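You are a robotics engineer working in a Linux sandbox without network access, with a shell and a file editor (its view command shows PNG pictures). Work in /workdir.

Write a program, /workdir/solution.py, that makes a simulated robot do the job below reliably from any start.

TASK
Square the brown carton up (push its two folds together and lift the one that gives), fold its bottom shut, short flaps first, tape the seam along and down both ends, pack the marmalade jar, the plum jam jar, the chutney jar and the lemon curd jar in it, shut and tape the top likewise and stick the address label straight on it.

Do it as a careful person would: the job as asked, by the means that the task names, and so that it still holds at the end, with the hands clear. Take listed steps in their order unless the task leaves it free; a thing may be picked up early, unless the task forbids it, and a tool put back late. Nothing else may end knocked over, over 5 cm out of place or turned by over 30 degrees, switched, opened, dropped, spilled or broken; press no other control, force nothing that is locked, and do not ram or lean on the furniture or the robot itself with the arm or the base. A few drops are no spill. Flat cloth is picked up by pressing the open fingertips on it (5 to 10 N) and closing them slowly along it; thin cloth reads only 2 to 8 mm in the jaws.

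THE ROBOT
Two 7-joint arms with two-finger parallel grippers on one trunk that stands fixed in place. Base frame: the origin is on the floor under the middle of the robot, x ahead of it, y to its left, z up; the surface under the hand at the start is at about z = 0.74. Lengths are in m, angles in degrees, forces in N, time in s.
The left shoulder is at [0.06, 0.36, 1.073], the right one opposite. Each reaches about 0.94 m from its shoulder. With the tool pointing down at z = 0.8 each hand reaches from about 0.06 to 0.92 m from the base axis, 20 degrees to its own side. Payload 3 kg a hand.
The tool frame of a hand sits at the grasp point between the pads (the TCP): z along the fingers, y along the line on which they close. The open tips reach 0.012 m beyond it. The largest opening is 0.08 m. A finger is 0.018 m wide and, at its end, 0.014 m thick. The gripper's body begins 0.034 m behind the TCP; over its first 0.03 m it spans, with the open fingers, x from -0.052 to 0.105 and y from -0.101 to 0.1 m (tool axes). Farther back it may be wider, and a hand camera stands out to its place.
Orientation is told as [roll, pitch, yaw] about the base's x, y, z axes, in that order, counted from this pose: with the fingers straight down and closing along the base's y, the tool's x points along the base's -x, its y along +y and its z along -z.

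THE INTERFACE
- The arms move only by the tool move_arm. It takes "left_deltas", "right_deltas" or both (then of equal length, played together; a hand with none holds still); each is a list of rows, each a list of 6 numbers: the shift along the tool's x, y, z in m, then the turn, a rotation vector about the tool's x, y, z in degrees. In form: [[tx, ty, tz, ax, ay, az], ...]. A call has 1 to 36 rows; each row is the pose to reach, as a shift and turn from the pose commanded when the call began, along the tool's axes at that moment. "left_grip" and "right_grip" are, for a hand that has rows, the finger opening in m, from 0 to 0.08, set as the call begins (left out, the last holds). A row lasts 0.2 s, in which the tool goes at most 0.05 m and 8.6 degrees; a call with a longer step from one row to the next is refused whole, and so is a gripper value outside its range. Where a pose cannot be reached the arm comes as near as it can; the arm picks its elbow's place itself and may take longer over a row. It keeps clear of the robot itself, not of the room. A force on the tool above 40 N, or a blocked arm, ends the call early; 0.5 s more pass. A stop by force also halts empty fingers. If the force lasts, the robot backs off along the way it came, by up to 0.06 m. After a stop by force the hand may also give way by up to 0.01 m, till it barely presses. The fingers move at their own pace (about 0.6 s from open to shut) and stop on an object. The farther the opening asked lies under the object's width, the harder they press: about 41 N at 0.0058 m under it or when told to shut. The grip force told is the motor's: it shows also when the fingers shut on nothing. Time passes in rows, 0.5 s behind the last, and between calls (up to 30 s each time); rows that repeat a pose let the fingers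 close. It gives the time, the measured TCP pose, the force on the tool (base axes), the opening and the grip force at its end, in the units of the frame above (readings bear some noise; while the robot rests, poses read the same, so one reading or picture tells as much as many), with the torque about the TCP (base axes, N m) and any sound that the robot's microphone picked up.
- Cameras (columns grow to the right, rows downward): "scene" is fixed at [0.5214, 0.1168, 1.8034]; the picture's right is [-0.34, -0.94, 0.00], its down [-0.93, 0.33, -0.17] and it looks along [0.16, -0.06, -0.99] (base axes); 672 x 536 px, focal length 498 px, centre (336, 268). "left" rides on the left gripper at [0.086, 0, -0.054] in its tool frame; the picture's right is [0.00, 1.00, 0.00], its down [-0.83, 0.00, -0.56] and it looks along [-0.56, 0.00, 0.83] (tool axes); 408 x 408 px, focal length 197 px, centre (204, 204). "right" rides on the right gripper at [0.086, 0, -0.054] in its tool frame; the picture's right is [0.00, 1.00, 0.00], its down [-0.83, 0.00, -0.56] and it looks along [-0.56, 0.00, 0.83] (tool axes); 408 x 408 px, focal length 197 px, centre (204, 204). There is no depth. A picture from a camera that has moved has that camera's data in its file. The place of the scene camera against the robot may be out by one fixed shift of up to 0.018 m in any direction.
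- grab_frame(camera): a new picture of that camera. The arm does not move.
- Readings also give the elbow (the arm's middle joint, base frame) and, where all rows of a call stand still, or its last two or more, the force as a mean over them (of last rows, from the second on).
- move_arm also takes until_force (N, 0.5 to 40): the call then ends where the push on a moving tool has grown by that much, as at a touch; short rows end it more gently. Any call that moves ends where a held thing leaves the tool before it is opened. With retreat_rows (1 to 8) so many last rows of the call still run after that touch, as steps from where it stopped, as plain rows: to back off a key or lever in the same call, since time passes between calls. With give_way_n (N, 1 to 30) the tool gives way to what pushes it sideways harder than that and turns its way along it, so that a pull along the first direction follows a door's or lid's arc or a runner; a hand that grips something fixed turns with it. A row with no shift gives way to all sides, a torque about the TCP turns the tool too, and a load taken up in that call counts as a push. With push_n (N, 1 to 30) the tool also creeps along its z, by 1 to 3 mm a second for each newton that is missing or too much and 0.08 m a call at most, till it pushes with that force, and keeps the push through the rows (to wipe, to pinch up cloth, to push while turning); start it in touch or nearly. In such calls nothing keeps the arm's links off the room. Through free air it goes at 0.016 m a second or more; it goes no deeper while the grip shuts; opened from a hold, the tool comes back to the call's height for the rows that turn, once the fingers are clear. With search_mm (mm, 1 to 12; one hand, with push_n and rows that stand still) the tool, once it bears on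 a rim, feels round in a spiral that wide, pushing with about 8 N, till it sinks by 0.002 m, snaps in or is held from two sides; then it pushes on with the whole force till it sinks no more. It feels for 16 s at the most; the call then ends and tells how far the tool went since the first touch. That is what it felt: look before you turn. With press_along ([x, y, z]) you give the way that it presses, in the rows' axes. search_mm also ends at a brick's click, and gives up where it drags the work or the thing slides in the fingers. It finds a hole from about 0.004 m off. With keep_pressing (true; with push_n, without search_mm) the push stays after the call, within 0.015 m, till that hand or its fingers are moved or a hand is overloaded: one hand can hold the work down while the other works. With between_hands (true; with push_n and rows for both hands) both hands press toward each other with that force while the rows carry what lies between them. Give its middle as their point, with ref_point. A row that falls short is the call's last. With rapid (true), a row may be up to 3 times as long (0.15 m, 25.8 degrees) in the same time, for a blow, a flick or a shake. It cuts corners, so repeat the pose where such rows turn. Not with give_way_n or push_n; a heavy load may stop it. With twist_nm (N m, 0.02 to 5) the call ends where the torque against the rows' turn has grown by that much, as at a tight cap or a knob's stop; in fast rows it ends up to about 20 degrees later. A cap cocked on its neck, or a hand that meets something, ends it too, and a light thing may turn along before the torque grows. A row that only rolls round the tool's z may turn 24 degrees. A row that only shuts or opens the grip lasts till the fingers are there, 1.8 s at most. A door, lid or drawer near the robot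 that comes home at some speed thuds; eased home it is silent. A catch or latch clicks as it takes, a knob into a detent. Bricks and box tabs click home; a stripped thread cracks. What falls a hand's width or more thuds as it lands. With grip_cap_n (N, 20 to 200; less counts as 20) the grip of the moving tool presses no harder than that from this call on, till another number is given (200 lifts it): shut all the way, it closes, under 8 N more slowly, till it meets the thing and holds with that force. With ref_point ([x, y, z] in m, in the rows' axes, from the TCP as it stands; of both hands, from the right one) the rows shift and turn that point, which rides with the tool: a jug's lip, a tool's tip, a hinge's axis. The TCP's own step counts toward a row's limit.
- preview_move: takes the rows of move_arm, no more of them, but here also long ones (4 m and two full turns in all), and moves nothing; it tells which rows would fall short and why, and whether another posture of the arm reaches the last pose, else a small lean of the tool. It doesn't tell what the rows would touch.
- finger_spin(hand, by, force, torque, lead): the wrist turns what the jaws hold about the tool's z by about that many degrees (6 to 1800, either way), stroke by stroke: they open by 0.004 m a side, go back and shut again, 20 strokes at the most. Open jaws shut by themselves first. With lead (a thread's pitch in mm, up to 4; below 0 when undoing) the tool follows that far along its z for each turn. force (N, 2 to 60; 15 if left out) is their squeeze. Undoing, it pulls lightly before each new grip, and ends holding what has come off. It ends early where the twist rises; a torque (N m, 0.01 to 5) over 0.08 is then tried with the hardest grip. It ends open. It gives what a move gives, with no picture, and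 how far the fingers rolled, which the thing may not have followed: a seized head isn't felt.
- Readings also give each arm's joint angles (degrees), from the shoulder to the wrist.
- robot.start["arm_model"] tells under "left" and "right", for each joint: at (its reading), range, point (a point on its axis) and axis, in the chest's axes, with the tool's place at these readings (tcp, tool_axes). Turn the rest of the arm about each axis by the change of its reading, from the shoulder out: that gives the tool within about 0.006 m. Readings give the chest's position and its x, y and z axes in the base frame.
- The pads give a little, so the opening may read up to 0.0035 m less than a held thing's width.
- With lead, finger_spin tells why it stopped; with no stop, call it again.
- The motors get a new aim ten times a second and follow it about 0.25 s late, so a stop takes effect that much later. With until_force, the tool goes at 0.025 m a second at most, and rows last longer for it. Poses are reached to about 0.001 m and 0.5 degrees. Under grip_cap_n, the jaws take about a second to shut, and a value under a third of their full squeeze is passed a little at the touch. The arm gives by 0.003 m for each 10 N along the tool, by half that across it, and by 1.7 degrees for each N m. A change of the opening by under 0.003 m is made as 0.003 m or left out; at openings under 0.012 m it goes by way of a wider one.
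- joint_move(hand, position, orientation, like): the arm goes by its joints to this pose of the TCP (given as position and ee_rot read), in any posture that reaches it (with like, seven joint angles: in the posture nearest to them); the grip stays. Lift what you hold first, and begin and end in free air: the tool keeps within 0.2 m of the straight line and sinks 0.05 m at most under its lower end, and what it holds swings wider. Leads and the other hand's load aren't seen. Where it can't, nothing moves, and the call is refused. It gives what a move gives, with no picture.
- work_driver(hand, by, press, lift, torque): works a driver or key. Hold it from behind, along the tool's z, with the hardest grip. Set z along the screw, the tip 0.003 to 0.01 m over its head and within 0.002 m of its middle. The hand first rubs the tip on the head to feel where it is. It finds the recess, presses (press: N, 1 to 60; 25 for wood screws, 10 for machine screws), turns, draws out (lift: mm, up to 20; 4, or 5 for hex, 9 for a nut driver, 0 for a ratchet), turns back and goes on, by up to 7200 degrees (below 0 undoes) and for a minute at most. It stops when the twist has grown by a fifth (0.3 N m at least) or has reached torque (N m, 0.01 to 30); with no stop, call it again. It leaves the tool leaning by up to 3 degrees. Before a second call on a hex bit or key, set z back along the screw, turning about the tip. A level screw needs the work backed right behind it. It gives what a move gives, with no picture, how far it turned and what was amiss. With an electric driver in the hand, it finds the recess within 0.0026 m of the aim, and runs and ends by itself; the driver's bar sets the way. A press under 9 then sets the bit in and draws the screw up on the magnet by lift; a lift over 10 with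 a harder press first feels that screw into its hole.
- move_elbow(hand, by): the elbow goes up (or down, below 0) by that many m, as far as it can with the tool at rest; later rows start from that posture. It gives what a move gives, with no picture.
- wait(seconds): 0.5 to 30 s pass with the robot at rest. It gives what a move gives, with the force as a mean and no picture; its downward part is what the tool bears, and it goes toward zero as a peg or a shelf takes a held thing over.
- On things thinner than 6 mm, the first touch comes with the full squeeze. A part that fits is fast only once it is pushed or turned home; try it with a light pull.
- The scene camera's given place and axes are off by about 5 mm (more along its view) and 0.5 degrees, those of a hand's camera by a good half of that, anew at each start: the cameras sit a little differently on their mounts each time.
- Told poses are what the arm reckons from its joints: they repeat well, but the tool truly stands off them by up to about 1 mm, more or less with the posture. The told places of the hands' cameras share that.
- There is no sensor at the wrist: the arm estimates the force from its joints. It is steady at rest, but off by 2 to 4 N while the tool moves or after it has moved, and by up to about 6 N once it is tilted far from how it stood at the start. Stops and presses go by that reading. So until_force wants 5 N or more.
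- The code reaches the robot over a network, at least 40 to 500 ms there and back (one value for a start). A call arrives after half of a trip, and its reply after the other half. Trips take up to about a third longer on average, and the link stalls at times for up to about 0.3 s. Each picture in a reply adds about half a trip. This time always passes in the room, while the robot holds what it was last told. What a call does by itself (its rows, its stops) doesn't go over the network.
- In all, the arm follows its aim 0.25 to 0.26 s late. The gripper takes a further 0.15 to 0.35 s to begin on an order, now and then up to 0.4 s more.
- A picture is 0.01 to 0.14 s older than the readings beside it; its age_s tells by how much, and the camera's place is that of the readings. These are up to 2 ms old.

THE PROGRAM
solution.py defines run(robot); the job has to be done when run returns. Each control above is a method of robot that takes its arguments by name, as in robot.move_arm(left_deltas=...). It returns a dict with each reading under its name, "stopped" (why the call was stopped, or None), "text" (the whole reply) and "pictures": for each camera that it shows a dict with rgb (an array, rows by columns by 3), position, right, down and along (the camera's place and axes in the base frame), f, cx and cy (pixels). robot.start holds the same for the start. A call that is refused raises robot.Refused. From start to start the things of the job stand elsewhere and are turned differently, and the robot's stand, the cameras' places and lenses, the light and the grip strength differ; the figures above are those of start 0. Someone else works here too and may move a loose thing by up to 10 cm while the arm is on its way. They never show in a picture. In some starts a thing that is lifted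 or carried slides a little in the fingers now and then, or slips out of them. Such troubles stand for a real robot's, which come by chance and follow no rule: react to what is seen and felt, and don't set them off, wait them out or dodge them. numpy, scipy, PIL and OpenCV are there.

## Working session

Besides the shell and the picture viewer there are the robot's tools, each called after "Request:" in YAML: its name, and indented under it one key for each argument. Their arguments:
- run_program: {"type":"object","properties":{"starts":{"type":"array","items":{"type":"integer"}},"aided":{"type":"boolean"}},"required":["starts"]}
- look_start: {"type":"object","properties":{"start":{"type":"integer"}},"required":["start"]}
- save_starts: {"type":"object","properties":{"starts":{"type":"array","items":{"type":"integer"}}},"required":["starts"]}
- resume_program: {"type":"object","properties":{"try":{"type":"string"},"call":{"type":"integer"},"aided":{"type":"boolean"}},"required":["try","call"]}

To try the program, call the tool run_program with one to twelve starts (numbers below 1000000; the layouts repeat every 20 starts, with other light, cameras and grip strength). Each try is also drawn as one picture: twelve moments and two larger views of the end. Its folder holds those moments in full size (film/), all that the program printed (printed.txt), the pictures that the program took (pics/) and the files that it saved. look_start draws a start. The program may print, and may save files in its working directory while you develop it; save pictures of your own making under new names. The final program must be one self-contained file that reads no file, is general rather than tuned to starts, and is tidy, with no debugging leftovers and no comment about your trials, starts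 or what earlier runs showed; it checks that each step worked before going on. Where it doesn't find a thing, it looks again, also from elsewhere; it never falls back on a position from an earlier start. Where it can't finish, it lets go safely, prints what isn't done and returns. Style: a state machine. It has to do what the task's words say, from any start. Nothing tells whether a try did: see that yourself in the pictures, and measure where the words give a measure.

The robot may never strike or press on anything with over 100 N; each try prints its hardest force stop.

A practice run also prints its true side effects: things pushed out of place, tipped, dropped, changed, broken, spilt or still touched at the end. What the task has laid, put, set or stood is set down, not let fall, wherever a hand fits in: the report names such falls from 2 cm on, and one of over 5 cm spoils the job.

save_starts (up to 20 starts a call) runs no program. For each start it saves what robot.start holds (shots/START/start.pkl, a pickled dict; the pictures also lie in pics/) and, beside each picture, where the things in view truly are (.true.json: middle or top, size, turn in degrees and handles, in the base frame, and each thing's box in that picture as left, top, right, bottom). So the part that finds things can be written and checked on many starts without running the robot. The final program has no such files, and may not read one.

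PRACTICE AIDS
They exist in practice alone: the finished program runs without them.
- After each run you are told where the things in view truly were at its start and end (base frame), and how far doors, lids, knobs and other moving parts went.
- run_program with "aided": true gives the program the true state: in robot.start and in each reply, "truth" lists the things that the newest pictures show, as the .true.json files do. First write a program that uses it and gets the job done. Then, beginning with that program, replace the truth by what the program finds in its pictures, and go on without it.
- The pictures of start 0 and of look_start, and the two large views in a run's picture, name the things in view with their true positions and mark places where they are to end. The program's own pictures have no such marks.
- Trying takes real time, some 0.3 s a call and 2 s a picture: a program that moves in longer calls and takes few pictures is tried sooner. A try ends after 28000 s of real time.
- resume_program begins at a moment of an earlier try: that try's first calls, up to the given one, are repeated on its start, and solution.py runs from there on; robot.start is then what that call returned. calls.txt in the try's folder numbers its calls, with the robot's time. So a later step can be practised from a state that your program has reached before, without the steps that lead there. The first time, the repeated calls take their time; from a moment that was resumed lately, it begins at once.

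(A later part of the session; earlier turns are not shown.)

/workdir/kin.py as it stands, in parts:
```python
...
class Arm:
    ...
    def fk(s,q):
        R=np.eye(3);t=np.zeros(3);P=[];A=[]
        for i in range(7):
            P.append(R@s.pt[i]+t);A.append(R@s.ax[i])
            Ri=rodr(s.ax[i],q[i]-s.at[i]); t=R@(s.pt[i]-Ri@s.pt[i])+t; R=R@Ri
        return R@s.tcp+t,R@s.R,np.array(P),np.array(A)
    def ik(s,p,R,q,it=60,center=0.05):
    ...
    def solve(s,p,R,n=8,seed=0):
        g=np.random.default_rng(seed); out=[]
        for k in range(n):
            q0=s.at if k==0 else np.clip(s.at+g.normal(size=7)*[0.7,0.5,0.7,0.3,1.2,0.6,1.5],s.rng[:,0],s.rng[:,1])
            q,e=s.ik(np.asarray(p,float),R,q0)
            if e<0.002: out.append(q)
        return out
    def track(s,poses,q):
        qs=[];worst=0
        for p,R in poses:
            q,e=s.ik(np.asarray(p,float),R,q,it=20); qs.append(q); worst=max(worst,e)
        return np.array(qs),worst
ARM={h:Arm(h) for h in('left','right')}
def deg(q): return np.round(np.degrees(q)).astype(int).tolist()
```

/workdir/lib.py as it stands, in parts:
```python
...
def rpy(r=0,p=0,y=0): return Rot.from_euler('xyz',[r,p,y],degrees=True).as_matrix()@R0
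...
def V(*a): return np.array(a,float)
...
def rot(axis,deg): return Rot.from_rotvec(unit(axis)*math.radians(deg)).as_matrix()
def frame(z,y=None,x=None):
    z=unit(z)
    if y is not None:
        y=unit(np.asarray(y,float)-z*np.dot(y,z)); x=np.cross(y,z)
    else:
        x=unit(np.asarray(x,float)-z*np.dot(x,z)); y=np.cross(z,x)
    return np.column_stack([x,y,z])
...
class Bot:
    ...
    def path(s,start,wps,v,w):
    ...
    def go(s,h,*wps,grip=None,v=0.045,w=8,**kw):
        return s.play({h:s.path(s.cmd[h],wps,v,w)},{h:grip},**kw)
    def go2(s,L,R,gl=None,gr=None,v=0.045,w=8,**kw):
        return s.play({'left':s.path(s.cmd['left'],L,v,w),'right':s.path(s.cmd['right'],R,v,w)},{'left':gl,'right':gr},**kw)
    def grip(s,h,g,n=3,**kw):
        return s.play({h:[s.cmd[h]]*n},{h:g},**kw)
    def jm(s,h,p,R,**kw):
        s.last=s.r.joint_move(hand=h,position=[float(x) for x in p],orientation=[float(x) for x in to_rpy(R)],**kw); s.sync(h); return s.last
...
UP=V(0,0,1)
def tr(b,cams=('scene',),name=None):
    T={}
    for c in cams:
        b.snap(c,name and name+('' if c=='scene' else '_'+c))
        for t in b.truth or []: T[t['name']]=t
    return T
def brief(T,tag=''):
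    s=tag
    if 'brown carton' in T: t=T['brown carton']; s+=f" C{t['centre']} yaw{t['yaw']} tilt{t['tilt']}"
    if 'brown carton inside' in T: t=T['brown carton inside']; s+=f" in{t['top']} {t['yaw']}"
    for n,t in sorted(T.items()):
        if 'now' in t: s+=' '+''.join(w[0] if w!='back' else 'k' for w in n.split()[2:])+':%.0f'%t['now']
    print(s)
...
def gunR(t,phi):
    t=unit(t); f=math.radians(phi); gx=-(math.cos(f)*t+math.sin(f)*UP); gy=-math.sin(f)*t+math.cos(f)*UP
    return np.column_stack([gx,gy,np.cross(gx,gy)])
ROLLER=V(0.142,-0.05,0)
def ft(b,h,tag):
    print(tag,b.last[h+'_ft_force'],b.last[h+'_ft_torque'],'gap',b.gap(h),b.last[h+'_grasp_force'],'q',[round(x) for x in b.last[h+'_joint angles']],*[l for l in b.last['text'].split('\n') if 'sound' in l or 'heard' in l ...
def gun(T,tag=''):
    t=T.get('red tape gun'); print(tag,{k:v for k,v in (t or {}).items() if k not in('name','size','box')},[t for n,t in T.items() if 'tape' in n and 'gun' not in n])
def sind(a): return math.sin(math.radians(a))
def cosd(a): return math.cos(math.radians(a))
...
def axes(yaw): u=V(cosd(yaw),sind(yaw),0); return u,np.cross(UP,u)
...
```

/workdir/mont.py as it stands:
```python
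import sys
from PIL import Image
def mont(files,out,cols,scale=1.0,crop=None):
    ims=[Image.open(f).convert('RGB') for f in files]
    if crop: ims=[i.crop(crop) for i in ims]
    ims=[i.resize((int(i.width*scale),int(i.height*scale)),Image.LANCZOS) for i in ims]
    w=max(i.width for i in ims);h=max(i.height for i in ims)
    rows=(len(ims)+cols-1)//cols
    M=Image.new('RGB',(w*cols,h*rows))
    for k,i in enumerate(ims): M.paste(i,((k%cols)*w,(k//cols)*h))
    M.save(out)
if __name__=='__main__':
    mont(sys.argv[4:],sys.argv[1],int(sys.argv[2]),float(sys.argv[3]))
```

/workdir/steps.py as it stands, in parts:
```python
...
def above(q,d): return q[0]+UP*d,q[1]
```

View /workdir/v/a.png

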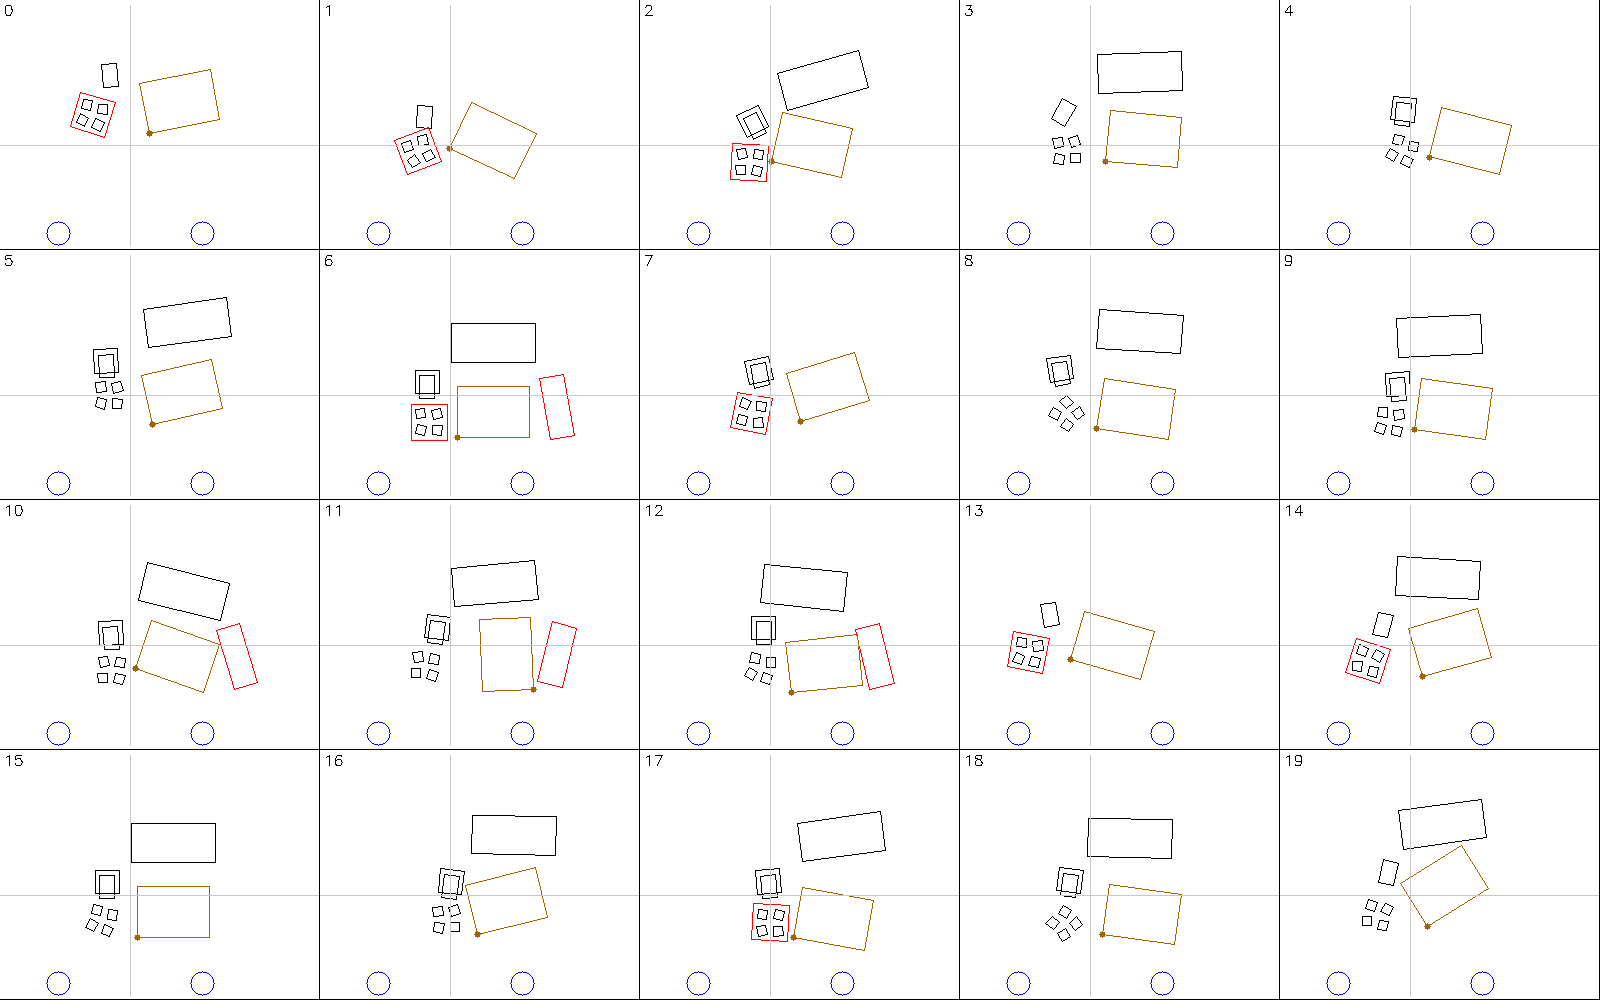

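```bash
cd /workdir
cat > col.py <<'E'
from kin import *
def seg(a,b,r,n=None):
    n=n or max(2,int(np.linalg.norm(b-a)/0.03)+1); return [np.r_[a+(b-a)*t,r] for t in np.linspace(0,1,n)]
def handpts(gap=0.03):
    S=[]
    for z in(-.055,-.085): S+=seg(V(0,-.08,z),V(0,.08,z),.024)
    S+=seg(V(.03,0,-.09),V(.09,0,-.07),.012)+[V(.091,0,-.065,.022),V(-.04,0,-.062,.02)]
    for s in(-1,1): S+=seg(V(0,s*(gap/2+.008),.003),V(0,s*(gap/2+.014),-.03),.01,4)
    S+=seg(V(0,0,-.13),V(0,0,-.2),.046)
    return np.array(S)
def arm(h,q,gap=.03):
    x,R,P,A=ARM[h].fk(q); H=handpts(gap); H[:,:3]=x+H[:,:3]@R.T
    sh=P[0]; el=P[3]; wr=P[4]; f=x-R[:,2]*.2034
    S=seg(sh-UP*.3,sh,.07)+seg(sh-A[1]*.06,sh+A[1]*.06,.06)+seg(sh,P[2]+(sh-P[2])*.2,.06)+seg(P[2]+(sh-P[2])*.2,el,.055)+seg(el-A[3]*.055,el+A[3]*.055,.055)
    e2=wr-A[4]*np.dot(wr-el,A[4])*.75
    S+=seg(el,e2,.055)+seg(e2,wr,.05)+seg(wr-A[5]*.07,wr+A[5]*.07,.05)+seg(wr,f,.05)+seg(f,f-R[:,2]*.04,.045)
    return np.vstack([S,H])
GUN=np.array(seg(V(-.14,-.0165,0),V(-.03,-.0165,0),.015)+[V(.038+.033*cosd(a),.009+.033*sind(a),z,.021) for a in range(0,360,45) for z in(-.01,.01)]+seg(V(.142,-.05,-.016),V(.142,-.05,.016),.012,3)+seg(V(-.03,-.03,-.02),V(.13,-.045,-.02),.01))
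def dist(A,B):
    D=np.linalg.norm(A[:,None,:3]-B[None,:,:3],axis=2)-A[:,None,3]-B[None,:,3]; return D.min()
GRIP=V(-.055,-.0165,0); RG=Rot.from_euler('y',-33,degrees=True).as_matrix()@rpy()
def gtool(r,t,phi): G=gunR(t,phi); return r+G@(GRIP-ROLLER),G@RG
def gpts(r,t,phi): G=gunR(t,phi); S=GUN.copy(); S[:,:3]=r+(S[:,:3]-ROLLER)@G.T; return S
def stroke(c,u,f0=125,f1=30):
    return [(c+u*a+UP*z,f) for a,z,f in((-.119,-.045,f0),(-.119,.012,f0-10),(-.08,.014,100),(0,.014,85),(.06,.014,65),(.119,.014,f1+10),(.119,-.045,f1))]
E
cat > t1.py <<'E'
from col import *
for x,y,z in((.42,-.22,.917),(.42,-.22,.843),(.50,-.22,.917),(.50,-.22,.843),(.62,-.28,.917),(.62,-.28,.843)):
  for yaw in(-120,-105,-90,-75,-60):
    u,w=axes(yaw); c=V(x,y,z); P=[gtool(r,u,f) for r,f in stroke(c,u)]
    q0,e=ARM['right'].ik(*P[3],np.radians([14,35,-13,89,11,120,-32]))
    qa,ea=ARM['right'].track(P[3::-1],q0); qb,eb=ARM['right'].track(P[3:],q0)
    print(x,z,yaw,'%.3f %.3f'%(ea,eb),deg(qa[-1]),deg(qb[-1]))
E
time python3 t1.py
```

```text
0.42 0.917 -120 0.000 0.000 [34, 55, -21, 52, 50, 131, 76] [11, 2, -52, 140, 20, 111, -53]
0.42 0.917 -105 0.000 0.000 [41, 51, -18, 58, 39, 132, 67] [5, 17, -38, 122, 16, 119, -63]
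0.42 0.917 -90 0.000 0.000 [48, 44, -13, 69, 27, 130, 58] [0, 28, -27, 104, 10, 125, -69]
0.42 0.917 -75 0.000 0.000 [53, 35, -7, 83, 15, 126, 50] [0, 38, -19, 86, 3, 132, -74]
0.42 0.917 -60 0.000 0.000 [55, 25, 0, 98, 5, 120, 45] [4, 50, -16, 66, -6, 139, -82]
0.42 0.843 -120 0.000 0.000 [35, 59, -20, 55, 48, 125, 71] [6, 16, -46, 140, 24, 104, -64]
0.42 0.843 -105 0.000 0.000 [42, 55, -17, 61, 38, 126, 63] [1, 26, -34, 123, 19, 111, -67]
0.42 0.843 -90 0.000 0.000 [49, 48, -13, 72, 26, 123, 54] [-1, 35, -25, 105, 12, 118, -70]
0.42 0.843 -75 0.000 0.000 [54, 40, -8, 86, 15, 118, 48] [-1, 44, -18, 87, 4, 125, -74]
0.42 0.843 -60 0.000 0.000 [56, 31, -1, 100, 5, 112, 43] [2, 55, -14, 67, -4, 132, -79]
0.5 0.917 -120 0.058 0.000 [14, 66, 16, 34, 26, 131, 88] [4, 14, -41, 127, 28, 116, -53]
0.5 0.917 -105 0.044 0.000 [19, 68, 25, 31, 13, 137, 83] [-5, 26, -26, 106, 22, 124, -58]
0.5 0.917 -90 0.018 0.000 [29, 61, 15, 39, 12, 140, 68] [-11, 39, -14, 83, 13, 133, -61]
0.5 0.917 -75 0.000 0.000 [49, 49, -10, 59, 13, 136, 46] [-10, 57, -7, 51, 3, 147, -67]
0.5 0.917 -60 0.000 0.045 [56, 34, -8, 83, 1, 126, 36] [3, 66, -22, 39, -1, 150, -87]
0.5 0.843 -120 0.055 0.000 [9, 70, 33, 41, 10, 122, 88] [1, 24, -36, 128, 31, 109, -60]
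0.5 0.843 -105 0.038 0.000 [21, 72, 22, 32, 12, 132, 78] [-6, 34, -25, 107, 23, 117, -62]
0.5 0.843 -90 0.007 0.000 [32, 76, 14, 22, 11, 142, 68] [-10, 45, -15, 84, 14, 126, -63]
0.5 0.843 -75 0.000 0.000 [50, 53, -11, 63, 14, 128, 44] [-10, 62, -8, 53, 4, 140, -67]
0.5 0.843 -60 0.000 0.043 [56, 39, -8, 86, 2, 118, 36] [-3, 84, -17, 13, 0, 156, -83]
0.62 0.917 -120 0.153 0.000 [4, 75, 43, 24, 0, 134, 92] [-22, 31, -15, 97, 32, 124, -45]
0.62 0.917 -105 0.135 0.000 [7, 65, 34, 40, 1, 135, 79] [-38, 50, 14, 65, 17, 136, -37]
0.62 0.917 -90 0.090 0.054 [22, 71, 22, 22, -2, 149, 63] [-28, 78, 28, 15, -2, 160, -37]
0.62 0.917 -75 0.032 0.120 [36, 62, -5, 36, 1, 145, 36] [-14, 73, -3, 20, -1, 158, -67]
0.62 0.917 -60 0.000 0.170 [56, 46, -25, 68, -3, 130, 17] [3, 69, -29, 35, -1, 147, -95]
0.62 0.843 -120 0.150 0.000 [5, 72, 27, 34, 9, 128, 81] [-18, 39, -18, 97, 33, 119, -51]
0.62 0.843 -105 0.123 0.000 [15, 77, 24, 21, 2, 139, 72] [-28, 55, -1, 65, 21, 132, -46]
0.62 0.843 -90 0.081 0.048 [25, 77, 13, 19, 1, 145, 56] [-26, 81, 15, 18, 2, 154, -45]
0.62 0.843 -75 0.025 0.117 [35, 79, -3, 14, 1, 149, 37] [-15, 79, -3, 18, 0, 154, -66]
0.62 0.843 -60 0.000 0.166 [50, 49, -14, 71, -5, 123, 23] [-2, 79, -21, 21, -1, 149, -88]
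real	0m1.898s
user	0m2.008s
sys	0m0.050s
```

```bash
cd /workdir; cat > t1.py <<'E'
from col import *
for c,yaw in((V(.45,-.22,.917),-90),(V(.45,-.22,.843),-90),(V(.40,-.22,.917),-105)):
    u,w=axes(yaw); ST=stroke(c,u); P=[gtool(r,u,f) for r,f in ST]
    q0,e=ARM['right'].ik(*P[3],np.radians([14,35,-13,89,11,120,-32]))
    qa,ea=ARM['right'].track(P[3::-1],q0); qb,eb=ARM['right'].track(P[4:],q0); Q=list(qa[::-1])+list(qb)
    RA=[arm('right',q) for q in Q]; GP=[gpts(r,u,f) for r,f in ST]
    print(c,yaw)
    for az in(-60,-45,-30,-10):
      for t in(35,50,65):
        for cam in(1,-1):
            d=V(cosd(az),sind(az),0); R=frame(z=d*sind(t)-UP*cosd(t),x=cam*d)
            p=c+.05*u+UP*.012; S=ARM['left'].solve(p,R,n=4)
            if not S: print(az,t,cam,'no'); continue
            best=max(S,key=lambda q:min(dist(arm('left',q),a) for a in RA[:3])); L=arm('left',best,.05)
            q2,e=ARM['left'].ik(p-.055*w,R,best); L2=arm('left',q2,0)
            print(az,t,cam,'seam: arm %.3f gun %.3f'%(min(dist(L,a) for a in RA[:3]),min(dist(L,g) for g in GP[:3])),' side: arm %.3f gun %.3f'%(min(dist(L2,a) for a in RA),min(dist(L2,g) for g in GP)),deg(best))
E
time python3 t1.py
```

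```text
[ 0.45  -0.22   0.917] -90
-60 35 1 no
-60 35 -1 seam: arm -0.004 gun -0.054  side: arm -0.004 gun -0.034 [43, 35, 14, 106, -29, 6, 19]
-60 50 1 seam: arm -0.002 gun 0.009  side: arm -0.012 gun -0.016 [28, 50, 50, 99, 63, -29, 94]
-60 50 -1 seam: arm 0.031 gun -0.019  side: arm 0.018 gun -0.020 [53, 37, 7, 112, 4, -18, -8]
-60 65 1 seam: arm 0.004 gun 0.003  side: arm 0.006 gun -0.010 [-67, -58, 119, 102, 154, 29, 71]
-60 65 -1 seam: arm 0.019 gun 0.003  side: arm 0.023 gun -0.010 [-62, -66, 112, 104, 153, 33, -99]
-45 35 1 no
-45 35 -1 seam: arm 0.006 gun 0.033  side: arm -0.014 gun -0.018 [-64, -64, 113, 99, 84, 34, -31]
-45 50 1 seam: arm -0.009 gun 0.020  side: arm -0.002 gun -0.003 [-80, -49, 141, 95, 105, 0, 114]
-45 50 -1 seam: arm 0.033 gun 0.020  side: arm 0.019 gun -0.003 [-63, -67, 115, 99, 111, 19, -51]
-45 65 1 seam: arm 0.035 gun 0.003  side: arm 0.022 gun 0.006 [-63, -69, 115, 95, 155, 13, 88]
-45 65 -1 seam: arm 0.061 gun 0.003  side: arm 0.036 gun 0.006 [-58, -81, 107, 98, 147, 18, -72]
-30 35 1 no
-30 35 -1 seam: arm -0.005 gun 0.026  side: arm -0.009 gun 0.004 [-64, -66, 112, 98, 70, 31, -4]
-30 50 1 seam: arm -0.048 gun 0.011  side: arm -0.012 gun 0.001 [81, 52, -16, 72, 130, -28, 84]
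-30 50 -1 seam: arm 0.028 gun 0.011  side: arm 0.031 gun 0.015 [-61, -70, 115, 100, 82, 13, -11]
-30 65 1 seam: arm 0.043 gun 0.004  side: arm 0.008 gun 0.014 [111, 70, -58, 82, 147, -10, 101]
-30 65 -1 seam: arm 0.071 gun 0.004  side: arm 0.072 gun 0.014 [109, 61, -49, 105, 50, -19, 12]
-10 35 1 no
-10 35 -1 seam: arm 0.001 gun 0.027  side: arm 0.010 gun 0.011 [-64, -67, 111, 95, 49, 36, 31]
-10 50 1 seam: arm -0.038 gun 0.020  side: arm -0.060 gun 0.000 [57, 36, 7, 97, -78, 42, -68]
-10 50 -1 seam: arm 0.045 gun 0.020  side: arm 0.011 gun 0.016 [-61, -71, 112, 101, 37, 21, 45]
-10 65 1 seam: arm -0.047 gun 0.015  side: arm -0.045 gun 0.016 [63, 37, 3, 98, -96, 50, -52]
-10 65 -1 seam: arm 0.065 gun 0.015  side: arm 0.034 gun 0.016 [-57, -80, 108, 104, 24, 12, 64]
[ 0.45  -0.22   0.843] -90
-60 35 1 no
-60 35 -1 seam: arm -0.005 gun -0.052  side: arm 0.001 gun -0.034 [49, 43, 6, 103, -31, -1, 23]
-60 50 1 seam: arm 0.005 gun 0.009  side: arm 0.036 gun -0.020 [-77, -59, 131, 96, 130, 22, 87]
-60 50 -1 seam: arm 0.040 gun 0.009  side: arm 0.066 gun -0.020 [-69, -68, 120, 98, 132, 29, -83]
-60 65 1 seam: arm 0.035 gun 0.003  side: arm 0.058 gun -0.010 [-70, -66, 123, 100, 164, 32, 65]
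-60 65 -1 seam: arm 0.059 gun 0.003  side: arm 0.069 gun -0.010 [-66, -72, 118, 100, 163, 34, -107]
-45 35 1 no
-45 35 -1 seam: arm 0.044 gun 0.033  side: arm 0.039 gun -0.018 [-68, -70, 119, 96, 92, 29, -35]
-45 50 1 seam: arm 0.010 gun 0.020  side: arm 0.043 gun -0.003 [-82, -59, 141, 88, 128, 2, 95]
-45 50 -1 seam: arm 0.080 gun 0.020  side: arm 0.064 gun -0.003 [-66, -74, 120, 94, 122, 17, -58]
-45 65 1 seam: arm 0.092 gun 0.004  side: arm 0.071 gun 0.006 [-63, -81, 114, 92, 164, 15, 90]
-45 65 -1 seam: arm 0.106 gun 0.003  side: arm 0.073 gun 0.006 [-59, -89, 109, 94, 158, 18, -74]
-30 35 1 no
-30 35 -1 seam: arm 0.048 gun 0.026  side: arm 0.045 gun 0.004 [-67, -71, 119, 96, 76, 26, -6]
-30 50 1 seam: arm -0.005 gun 0.011  side: arm 0.021 gun 0.001 [-92, -62, 151, 70, 143, -21, 83]
-30 50 -1 seam: arm 0.081 gun 0.011  side: arm 0.047 gun 0.015 [-65, -76, 121, 95, 90, 9, -15]
-30 65 1 seam: arm 0.080 gun 0.004  side: arm 0.039 gun 0.014 [111, 82, -60, 78, 154, -8, 105]
-30 65 -1 seam: arm 0.100 gun 0.004  side: arm 0.090 gun 0.014 [107, 71, -47, 102, 46, -21, 23]
-10 35 1 no
-10 35 -1 seam: arm 0.053 gun 0.027  side: arm 0.051 gun 0.011 [-67, -72, 117, 94, 51, 31, 33]
-10 50 1 no
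-10 50 -1 seam: arm 0.089 gun 0.020  side: arm 0.059 gun 0.016 [-64, -76, 118, 98, 37, 16, 50]
-10 65 1 seam: arm -0.050 gun 0.015  side: arm -0.032 gun 0.016 [71, 45, -6, 95, -96, 46, -44]
-10 65 -1 seam: arm 0.100 gun 0.015  side: arm 0.059 gun 0.016 [-59, -87, 111, 101, 22, 10, 72]
[ 0.4   -0.22   0.917] -105
-60 35 1 no
-60 35 -1 seam: arm 0.014 gun 0.033  side: arm -0.004 gun -0.018 [-57, -60, 111, 107, 94, 37, -51]
-60 50 1 seam: arm 0.022 gun 0.020  side: arm 0.007 gun -0.003 [-66, -47, 128, 105, 122, 16, 92]
-60 50 -1 seam: arm 0.043 gun 0.015  side: arm 0.046 gun -0.003 [69, 33, -7, 119, 1, -22, 4]
-60 65 1 seam: arm 0.023 gun 0.003  side: arm 0.035 gun 0.006 [-55, -60, 114, 109, 158, 28, 73]
-60 65 -1 seam: arm 0.039 gun 0.003  side: arm 0.053 gun 0.006 [-51, -70, 108, 110, 156, 32, -94]
-45 35 1 no
-45 35 -1 seam: arm 0.004 gun 0.026  side: arm -0.002 gun 0.004 [-55, -62, 111, 106, 84, 31, -28]
-45 50 1 seam: arm 0.015 gun 0.011  side: arm -0.015 gun 0.001 [-79, -44, 147, 94, 127, -8, 90]
-45 50 -1 seam: arm 0.038 gun 0.011  side: arm 0.048 gun 0.015 [91, 38, -21, 113, 47, -18, -16]
-45 65 1 seam: arm 0.030 gun 0.004  side: arm 0.019 gun 0.014 [-53, -70, 112, 101, 157, 10, 92]
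-45 65 -1 seam: arm 0.045 gun 0.004  side: arm 0.018 gun 0.014 [-48, -83, 106, 104, 146, 16, -65]
-30 35 1 no
-30 35 -1 seam: arm 0.008 gun 0.026  side: arm 0.012 gun 0.011 [-54, -63, 112, 106, 67, 29, 0]
-30 50 1 seam: arm 0.002 gun 0.018  side: arm -0.029 gun 0.000 [94, 50, -25, 81, 134, -27, 90]
-30 50 -1 seam: arm 0.046 gun 0.018  side: arm 0.027 gun 0.017 [-52, -69, 114, 107, 78, 12, -4]
-30 65 1 seam: arm 0.011 gun 0.011  side: arm -0.016 gun 0.016 [120, 70, -60, 88, 148, -12, 103]
-30 65 -1 seam: arm 0.060 gun 0.011  side: arm 0.048 gun 0.016 [120, 63, -52, 109, 65, -17, 4]
-10 35 1 no
-10 35 -1 seam: arm 0.015 gun 0.036  side: arm -0.013 gun 0.011 [-55, -65, 110, 102, 47, 36, 36]
-10 50 1 seam: arm -0.032 gun 0.035  side: arm -0.018 gun 0.000 [58, 32, 13, 103, -80, 47, -63]
-10 50 -1 seam: arm 0.018 gun 0.035  side: arm 0.004 gun 0.014 [-51, -70, 110, 107, 35, 22, 50]
-10 65 1 seam: arm -0.020 gun 0.035  side: arm -0.002 gun 0.014 [61, 34, 12, 104, -96, 58, -49]
-10 65 -1 seam: arm 0.043 gun 0.035  side: arm 0.009 gun 0.014 [-47, -80, 106, 110, 23, 15, 68]
real	0m6.155s
user	0m6.203s
sys	0m0.048s
```

```bash
cd /workdir; cat >> steps.py <<'E'
GRIP=V(-.055,-.0165,0); RG=Rot.from_euler('y',-32,degrees=True).as_matrix()@rpy()
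def gtool(r,t,phi): G=gunR(t,phi); return r+G@(GRIP-ROLLER),G@RG
def holdpose(p,az,t):
    d=V(cosd(az),sind(az),0); R=frame(z=d*sind(t)-UP*cosd(t),x=-d); return p-R@V(.009,0,.012),R
def boxpose(T,z=.917):
    c=V(*T['brown carton inside']['top']); c[2]=z; u,w=axes(T['brown carton inside']['yaw']); return c,u,w
E
cat > solution.py <<'E'
import sys
sys.path.insert(0,'/workdir')
from steps import *
def run(robot):
    b=Bot(robot); c=V(.528,-.221,.917); u,w=axes(-122)
    g=V(.54,-.528,.769); G=rot(UP,3); p=g+G@GRIP
    b.go2([above(b.cmd['left'],.12)],[above(b.cmd['right'],.12),(c+.2*w+.2*u+.25*UP,rpy(0,0,60)),(p+UP*.25,G@rpy())],0,0)
    R=frame(z=-UP,x=u); 
    b.go('left',(c+UP*.12,R),(c+UP*.07,R),grip=.06)
    b.go('left',(c+UP*.0145,R),v=.01); ft(b,'left','press')
    c2=V(.45,-.22,.917); u2,w2=axes(-90)
    b.go('left',(c2+UP*.0145,frame(z=-UP,x=u2)),v=.01,w=4); ft(b,'left','drag'); brief(tr(b,name='drag'),'drag')
    b.go('left',(c2+UP*.1,None),v=.02)
    T=tr(b); brief(T); c,u,w=boxpose(T)
    H=holdpose(c+.05*u+UP*.002,-42,48)
    b.go2([above(H,.12),above(H,.065)],[(p+UP*.1,G@rpy()),(p,G@rpy())],.08,.06)
    b.go('left',above(H,.025),v=.01); b.go('left',H,v=.006,grip=.04); ft(b,'left','hold'); brief(tr(b,name='hold'),'hold')
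    b.grip('right',0,5)
    b.go('right',(p+UP*.12,None),v=.02); b.go('right',(p+UP*.3,None)); ft(b,'right','lift'); gun(tr(b,('right',),'lift'))
    b.go('right',gtool(c+.25*u+.08*w+UP*.1,u,70),gtool(c+.08*w+UP*.14,u,90),gtool(c-.16*u+.05*w+UP*.1,u,105),gtool(c-.15*u+UP*.02,u,120),gtool(c-.14*u-UP*.045,u,125))
    ft(b,'right','wall'); T=tr(b,name='wall'); gun(T); brief(T); print(c,u)
E
```

```text
(no output)
```

Request:
resume_program:
  try: "023_start5"
  call: 50
  aided: true

```text
start 5: the program crashed; ended at 106 s after 7 calls; force stops 0; side effects: none; picture: runs/024_start5/film.png
truly, at the start (base frame, m): brown carton middle [0.498, -0.186, 0.742], turned -77.0 degrees; marmalade jar middle [0.458, 0.146, 0.771], turned -103.0 degrees; brown carton inside top [0.454, -0.196, 0.818], turned -77.0 degrees; plum jam jar middle [0.456, 0.064, 0.771], turned -94.0 degrees; chutney jar middle [0.54, 0.145, 0.771], turned -85.0 degrees; lemon curd jar middle [0.538, 0.063, 0.771], turned -76.0 degrees; address label middle [0.644, 0.118, 0.815], turned -87.0 degrees; brown carton back top flap middle [0.617, -0.312, 0.751], turned to 0.0 degrees (shut 90.0, open 0.0); carton leaflet middle [0.861, -0.288, 0.873], turned -82.0 degrees; brown carton right top flap middle [0.62, -0.343, 0.744], turned to -0.0 degrees (shut 90.0, open 0.0); brown carton back wall middle [0.531, -0.332, 0.751], turned to 178.0 degrees (shut 90.0, open 0.0); label feeder middle [0.67, 0.12, 0.777], turned -87.0 degrees; brown carton front top flap middle [0.584, -0.166, 0.742], turned to 0.0 degrees (shut 90.0, open 0.0); brown carton right wall middle [0.538, -0.362, 0.744], turned to 2.0 degrees (shut 90.0, open 0.0); brown carton left top flap middle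 [0.574, -0.138, 0.748], turned to 0.0 degrees (shut 90.0, open 0.0); brown carton left wall middle [0.491, -0.156, 0.748], turned to 2.0 degrees (shut 90.0, open 0.0)
truly, at the end (base frame, m): brown carton middle [0.377, -0.205, 0.866], turned -99.0 degrees; address label middle [0.644, 0.118, 0.815], turned -87.0 degrees; brown carton front bottom flap middle [0.404, -0.209, 0.943], turned to 47.6 degrees (shut 90.0, open 0.0); brown carton back bottom flap middle [0.5, -0.23, 0.943], turned to 47.6 degrees (shut 90.0, open 0.0); brown carton right bottom flap middle [0.443, -0.288, 0.914], turned to 89.3 degrees (shut 90.0, open 0.0); brown carton left bottom flap middle [0.461, -0.151, 0.913], turned to 89.7 degrees (shut 90.0, open 0.0); brown carton back wall middle [0.527, -0.234, 0.866], turned to 92.6 degrees (shut 90.0, open 0.0); brown carton right wall middle [0.436, -0.325, 0.866], turned to 87.4 degrees (shut 90.0, open 0.0); brown carton left wall middle [0.468, -0.114, 0.866], turned to 87.4 degrees (shut 90.0, open 0.0); brown carton front top flap middle [0.378, -0.205, 0.778], turned to 1.7 degrees (shut 90.0, open 0.0); brown carton back top flap middle [0.528, -0.234, 0.778], turned to -0.2 degrees (shut 90.0, open 0.0); brown carton right top flap middle [0.436, -0.324, 0.782], turned to 1.2 degrees (shut 90.0, open 0.0); brown carton left top flap middle [0.468, -0.113, 0.782], turned to -0.9 degrees (shut 90.0, open 0.0); red tape gun middle [0.54, -0.528, 0.769], turned 3.0 degrees; yellow tea towel middle [0.688, -0.787, 0.768], its own corners [[0.685, -0.83, 0.741], [0.656, -0.908, 0.741], [0.738, -0.792, 0.741], [0.734, -0.653, 0.741]], 19% lying open
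truly, parts that move: brown carton back top flap turns from 90 (shut) to 0 (open) degrees: 0 at the start, -1.5 to 6.9 on the way, -0.2 at the end; brown carton right top flap turns from 90 (shut) to 0 (open) degrees: -0 at the start, -0 to 1.2 on the way, 1.2 at the end; brown carton back wall turns from 90 (shut) to 0 (open) degrees: 178 at the start, 92.2 to 178 on the way, 92.6 at the end; brown carton front top flap turns from 90 (shut) to 0 (open) degrees: 0 at the start, -4.6 to 4.9 on the way, 1.7 at the end; brown carton right wall turns from 90 (shut) to 0 (open) degrees: 2 at the start, 2 to 87.8 on the way, 87.4 at the end; brown carton left top flap turns from 90 (shut) to 0 (open) degrees: 0 at the start, -0.9 to 0 on the way, -0.9 at the end; brown carton left wall turns from 90 (shut) to 0 (open) degrees: 2 at the start, 2 to 87.8 on the way, 87.4 at the end; brown carton right bottom flap turns from 90 (shut) to 0 (open) degrees: 118.7 at the start, 89.3 to 153.3 on the way, 89.3 at the end
press [-0.4, 2.1, 8.9] [0.01, -0.17, 0.1] gap 0.0596 0.1 q [34, 47, 25, 73, -20, 65, 119]
drag [1.0, 0.9, 5.4] [0.24, -0.11, 0.15] gap 0.0605 1.1 q [103, 58, -67, 86, 55, 72, 119]
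drag C[0.376, -0.204, 0.866] yaw-99.0 tilt90 kbf:84 ktf:-2 kw:92 fbf:84 ftf:5 lbf:90 ltf:-1 lw:88 rbf:90 rtf:1 rw:88
 C[0.377, -0.205, 0.866] yaw-99.0 tilt90 kbf:48 ktf:-0 kw:93 fbf:48 ftf:2 lbf:90 ltf:-1 lw:87 rbf:89 rtf:1 rw:87
Traceback (most recent call last):
  File "solution.py", line 14, in run
    T=tr(b); brief(T); c,u,w=boxpose(T)
                             ~~~~~~~^^^
  File "/workdir/steps.py", line 58, in boxpose
    c=V(*T['brown carton inside']['top']); c[2]=z; u,w=axes(T['brown carton inside']['yaw']); return c,u,w
         ~^^^^^^^^^^^^^^^^^^^^^^^
KeyError: 'brown carton inside'
```

```bash
cd /workdir; tail -8 runs/024_start5/calls.txt | cut -c1-150; python3 - <<'E'
s=open('steps.py').read()
s=s.replace("""    c=V(*T['brown carton inside']['top']); c[2]=z; u,w=axes(T['brown carton inside']['yaw']); return c,u,w""","""    t=T['brown carton']; u,w=axes(t['yaw']); c=V(*t['centre'])+.0755*w; c[2]=z; return c,u,w""")
open('steps.py','w').write(s)
E
cat > solution.py <<'E'
import sys
sys.path.insert(0,'/workdir')
from steps import *
def run(robot):
    b=Bot(robot); c=V(.452,-.2195,.917); u,w=axes(-99)
    g=V(.54,-.528,.769); G=rot(UP,3); p=g+G@GRIP
    H=holdpose(c+.05*u+UP*.002,-48,46)
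    b.go('left',(V(.45,-.05,1.1),rpy(0,0,0)))
    b.jm('left',*above(H,.14),like=[69,33,-7,119,1,-22,4]); ft(b,'left','jm')
    b.go2([above(H,.12),above(H,.065)],[(p+UP*.1,G@rpy()),(p,G@rpy())],.08,.06)
    b.go('left',above(H,.025),v=.01); b.go('left',H,v=.006,grip=.04); ft(b,'left','hold'); brief(tr(b,name='hold'),'hold')
    b.grip('right',0,5)
    b.go('right',(p+UP*.12,None),v=.02); b.go('right',(p+UP*.3,None)); ft(b,'right','lift'); gun(tr(b,('right',),'lift'))
    b.go('right',gtool(c+.25*u+.08*w+UP*.1,u,70),gtool(c+.08*w+UP*.14,u,90),gtool(c-.16*u+.05*w+UP*.1,u,105),gtool(c-.15*u+UP*.02,u,120),gtool(c-.14*u-UP*.045,u,125))
    ft(b,'right','wall'); T=tr(b,name='wall'); gun(T); brief(T); print(c,u)
E
```

```text
50 91.1 s grab_frame
51 96.3 s move_arm
52 99.9 s move_arm
53 101.7 s move_arm
54 103.9 s move_arm
55 104.0 s grab_frame
56 105.8 s move_arm
57 105.9 s grab_frame
```

Request:
resume_program:
  try: "024_start5"
  call: 55
  aided: true

```text
start 5: the program ran to its end; ended at 127 s after 12 calls; force stops 0; side effects: parcel back bottom is still touched; parcel front bottom is still touched; parcel gun is still touched; pressed on the robot itself with the arm or base; picture: runs/025_start5/film.png
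truly, at the start (base frame, m): brown carton middle [0.498, -0.186, 0.742], turned -77.0 degrees; marmalade jar middle [0.458, 0.146, 0.771], turned -103.0 degrees; brown carton inside top [0.454, -0.196, 0.818], turned -77.0 degrees; plum jam jar middle [0.456, 0.064, 0.771], turned -94.0 degrees; chutney jar middle [0.54, 0.145, 0.771], turned -85.0 degrees; lemon curd jar middle [0.538, 0.063, 0.771], turned -76.0 degrees; address label middle [0.644, 0.118, 0.815], turned -87.0 degrees; brown carton back top flap middle [0.617, -0.312, 0.751], turned to 0.0 degrees (shut 90.0, open 0.0); carton leaflet middle [0.861, -0.288, 0.873], turned -82.0 degrees; brown carton right top flap middle [0.62, -0.343, 0.744], turned to -0.0 degrees (shut 90.0, open 0.0); brown carton back wall middle [0.531, -0.332, 0.751], turned to 178.0 degrees (shut 90.0, open 0.0); label feeder middle [0.67, 0.12, 0.777], turned -87.0 degrees; brown carton front top flap middle [0.584, -0.166, 0.742], turned to 0.0 degrees (shut 90.0, open 0.0); brown carton right wall middle [0.538, -0.362, 0.744], turned to 2.0 degrees (shut 90.0, open 0.0); brown carton left top flap middle [0.574, -0.138, 0.748], turned to 0.0 degrees (shut 90.0, open 0.0); brown carton left wall middle [0.491, -0.156, 0.748], turned to 2.0 degrees (shut 90.0, open 0.0)
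truly, at the end (base frame, m): brown carton middle [0.372, -0.157, 0.866], turned -106.0 degrees; marmalade jar middle [0.458, 0.146, 0.771], turned -103.0 degrees; brown carton inside top [0.445, -0.178, 0.911], turned -106.0 degrees; chutney jar middle [0.54, 0.145, 0.771], turned -85.0 degrees; lemon curd jar middle [0.538, 0.063, 0.771], turned -76.0 degrees; address label middle [0.644, 0.118, 0.815], turned -87.0 degrees; brown carton right bottom flap middle [0.426, -0.243, 0.914], turned to 89.0 degrees (shut 90.0, open 0.0); brown carton right wall middle [0.416, -0.279, 0.866], turned to 91.1 degrees (shut 90.0, open 0.0); red tape gun middle [0.551, -0.086, 1.172], turned -69.0 degrees; brown carton back bottom flap middle [0.484, -0.186, 0.924], turned to 80.0 degrees (shut 90.0, open 0.0); brown carton front bottom flap middle [0.407, -0.167, 0.928], turned to 73.3 degrees (shut 90.0, open 0.0); brown carton back wall middle [0.52, -0.197, 0.866], turned to 88.9 degrees (shut 90.0, open 0.0); brown carton right top flap middle [0.416, -0.279, 0.781], turned to 1.2 degrees (shut 90.0, open 0.0); brown carton back top flap middle [0.52, -0.197, 0.778], turned to 0.4 degrees (shut 90.0, open 0.0); brown carton front top flap middle [0.375, -0.158, 0.778], turned to 4.3 degrees (shut 90.0, open 0.0); red tray middle [0.498, 0.105, 0.746], turned -91.0 degrees
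truly, parts that move: brown carton back top flap turns from 90 (shut) to 0 (open) degrees: 0 at the start, -1.5 to 2.1 on the way, 0.4 at the end; brown carton right top flap turns from 90 (shut) to 0 (open) degrees: -0 at the start, -0 to 1.2 on the way, 1.2 at the end; brown carton back wall turns from 90 (shut) to 0 (open) degrees: 178 at the start, 88.9 to 178 on the way, 88.9 at the end; brown carton front top flap turns from 90 (shut) to 0 (open) degrees: 0 at the start, -0.9 to 6.6 on the way, 4.3 at the end; brown carton right wall turns from 90 (shut) to 0 (open) degrees: 2 at the start, 2 to 91.1 on the way, 91.1 at the end; brown carton left top flap turns from 90 (shut) to 0 (open) degrees: 0 at the start, -0.9 to 0 on the way, -0.9 at the end; brown carton left wall turns from 90 (shut) to 0 (open) degrees: 2 at the start, 2 to 2 on the way, 2 at the end; brown carton back bottom flap turns from 90 (shut) to 0 (open) degrees: 46.8 at the start, 46.8 to 83.7 on the way, 80 at the end
jm [-0.9, -1.5, -1.7] [-0.01, 0.01, 0.11] gap 0.06 0.1 q [88, 22, -32, 111, 3, 5, 12]
hold [-0.9, -3.9, 24.8] [1.77, 1.31, 0.08] gap 0.0405 1.6 q [80, 34, -22, 112, 5, -6, 12]
hold C[0.376, -0.163, 0.866] yaw-106.0 tilt90 in[0.45, -0.185, 0.911] -106.0 kbf:73 ktf:-0 kw:90 fbf:80 ftf:1 rtf:1 rw:90
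lift [-0.8, 0.8, -5.6] [-0.37, 0.28, 0.06] gap 0.0221 26.7 q [5, -15, -27, 134, -8, 60, -20]
 {'centre': [0.533, -0.527, 1.041], 'yaw': 3.0, 'tilt': 29, 'foot_top_z': [0.941, 1.14], 'handles': [[0.453, -0.548, 1.086]]} []
STOP stopped in row 20 (right hand): the arm was blocked (upper arm on the other arm); the commanded pose is now the measured one
wall [-0.5, -4.5, -3.5] [-0.12, -0.34, -0.33] gap 0.0221 27.0 q [19, 51, -13, 25, 52, 154, 60]
 {'centre': [0.552, -0.089, 1.172], 'yaw': -68.0, 'tilt': 85, 'foot_top_z': [1.01, 1.335], 'handles': [[0.543, -0.092, 1.267]]} []
 C[0.371, -0.157, 0.866] yaw-106.0 tilt90 in[0.445, -0.179, 0.911] -106.0 kbf:81 ktf:0 kw:89 fbf:74 ftf:5 rbf:89 rtf:1 rw:91
[ 0.452  -0.2195  0.917 ] [-0.15643447 -0.98768834  0.        ]
```

```bash
cd /workdir; tail -16 runs/025_start5/calls.txt | cut -c1-150; ls runs/025_start5/film; python3 mont.py /tmp/g.png 2 1.2 runs/025_start5/hold.png runs/025_start5/wall.png
```

```text
52 99.9 s move_arm
53 101.7 s move_arm
54 103.9 s move_arm
55 104.0 s grab_frame
56 107.0 s move_arm
57 109.4 s joint_move
58 111.4 s move_arm
59 112.7 s move_arm
60 114.3 s move_arm
61 114.4 s grab_frame
62 117.0 s move_arm
63 119.6 s move_arm
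64 120.9 s move_arm
65 121.0 s grab_frame
66 127.0 s move_arm
67 127.1 s grab_frame
00_91s.png
01_96s.png
02_96s.png
03_102s.png
04_104s.png
05_111s.png
06_111s.png
07_114s.png
08_121s.png
09_127s.png
10_127s.png
11_127s.png
```

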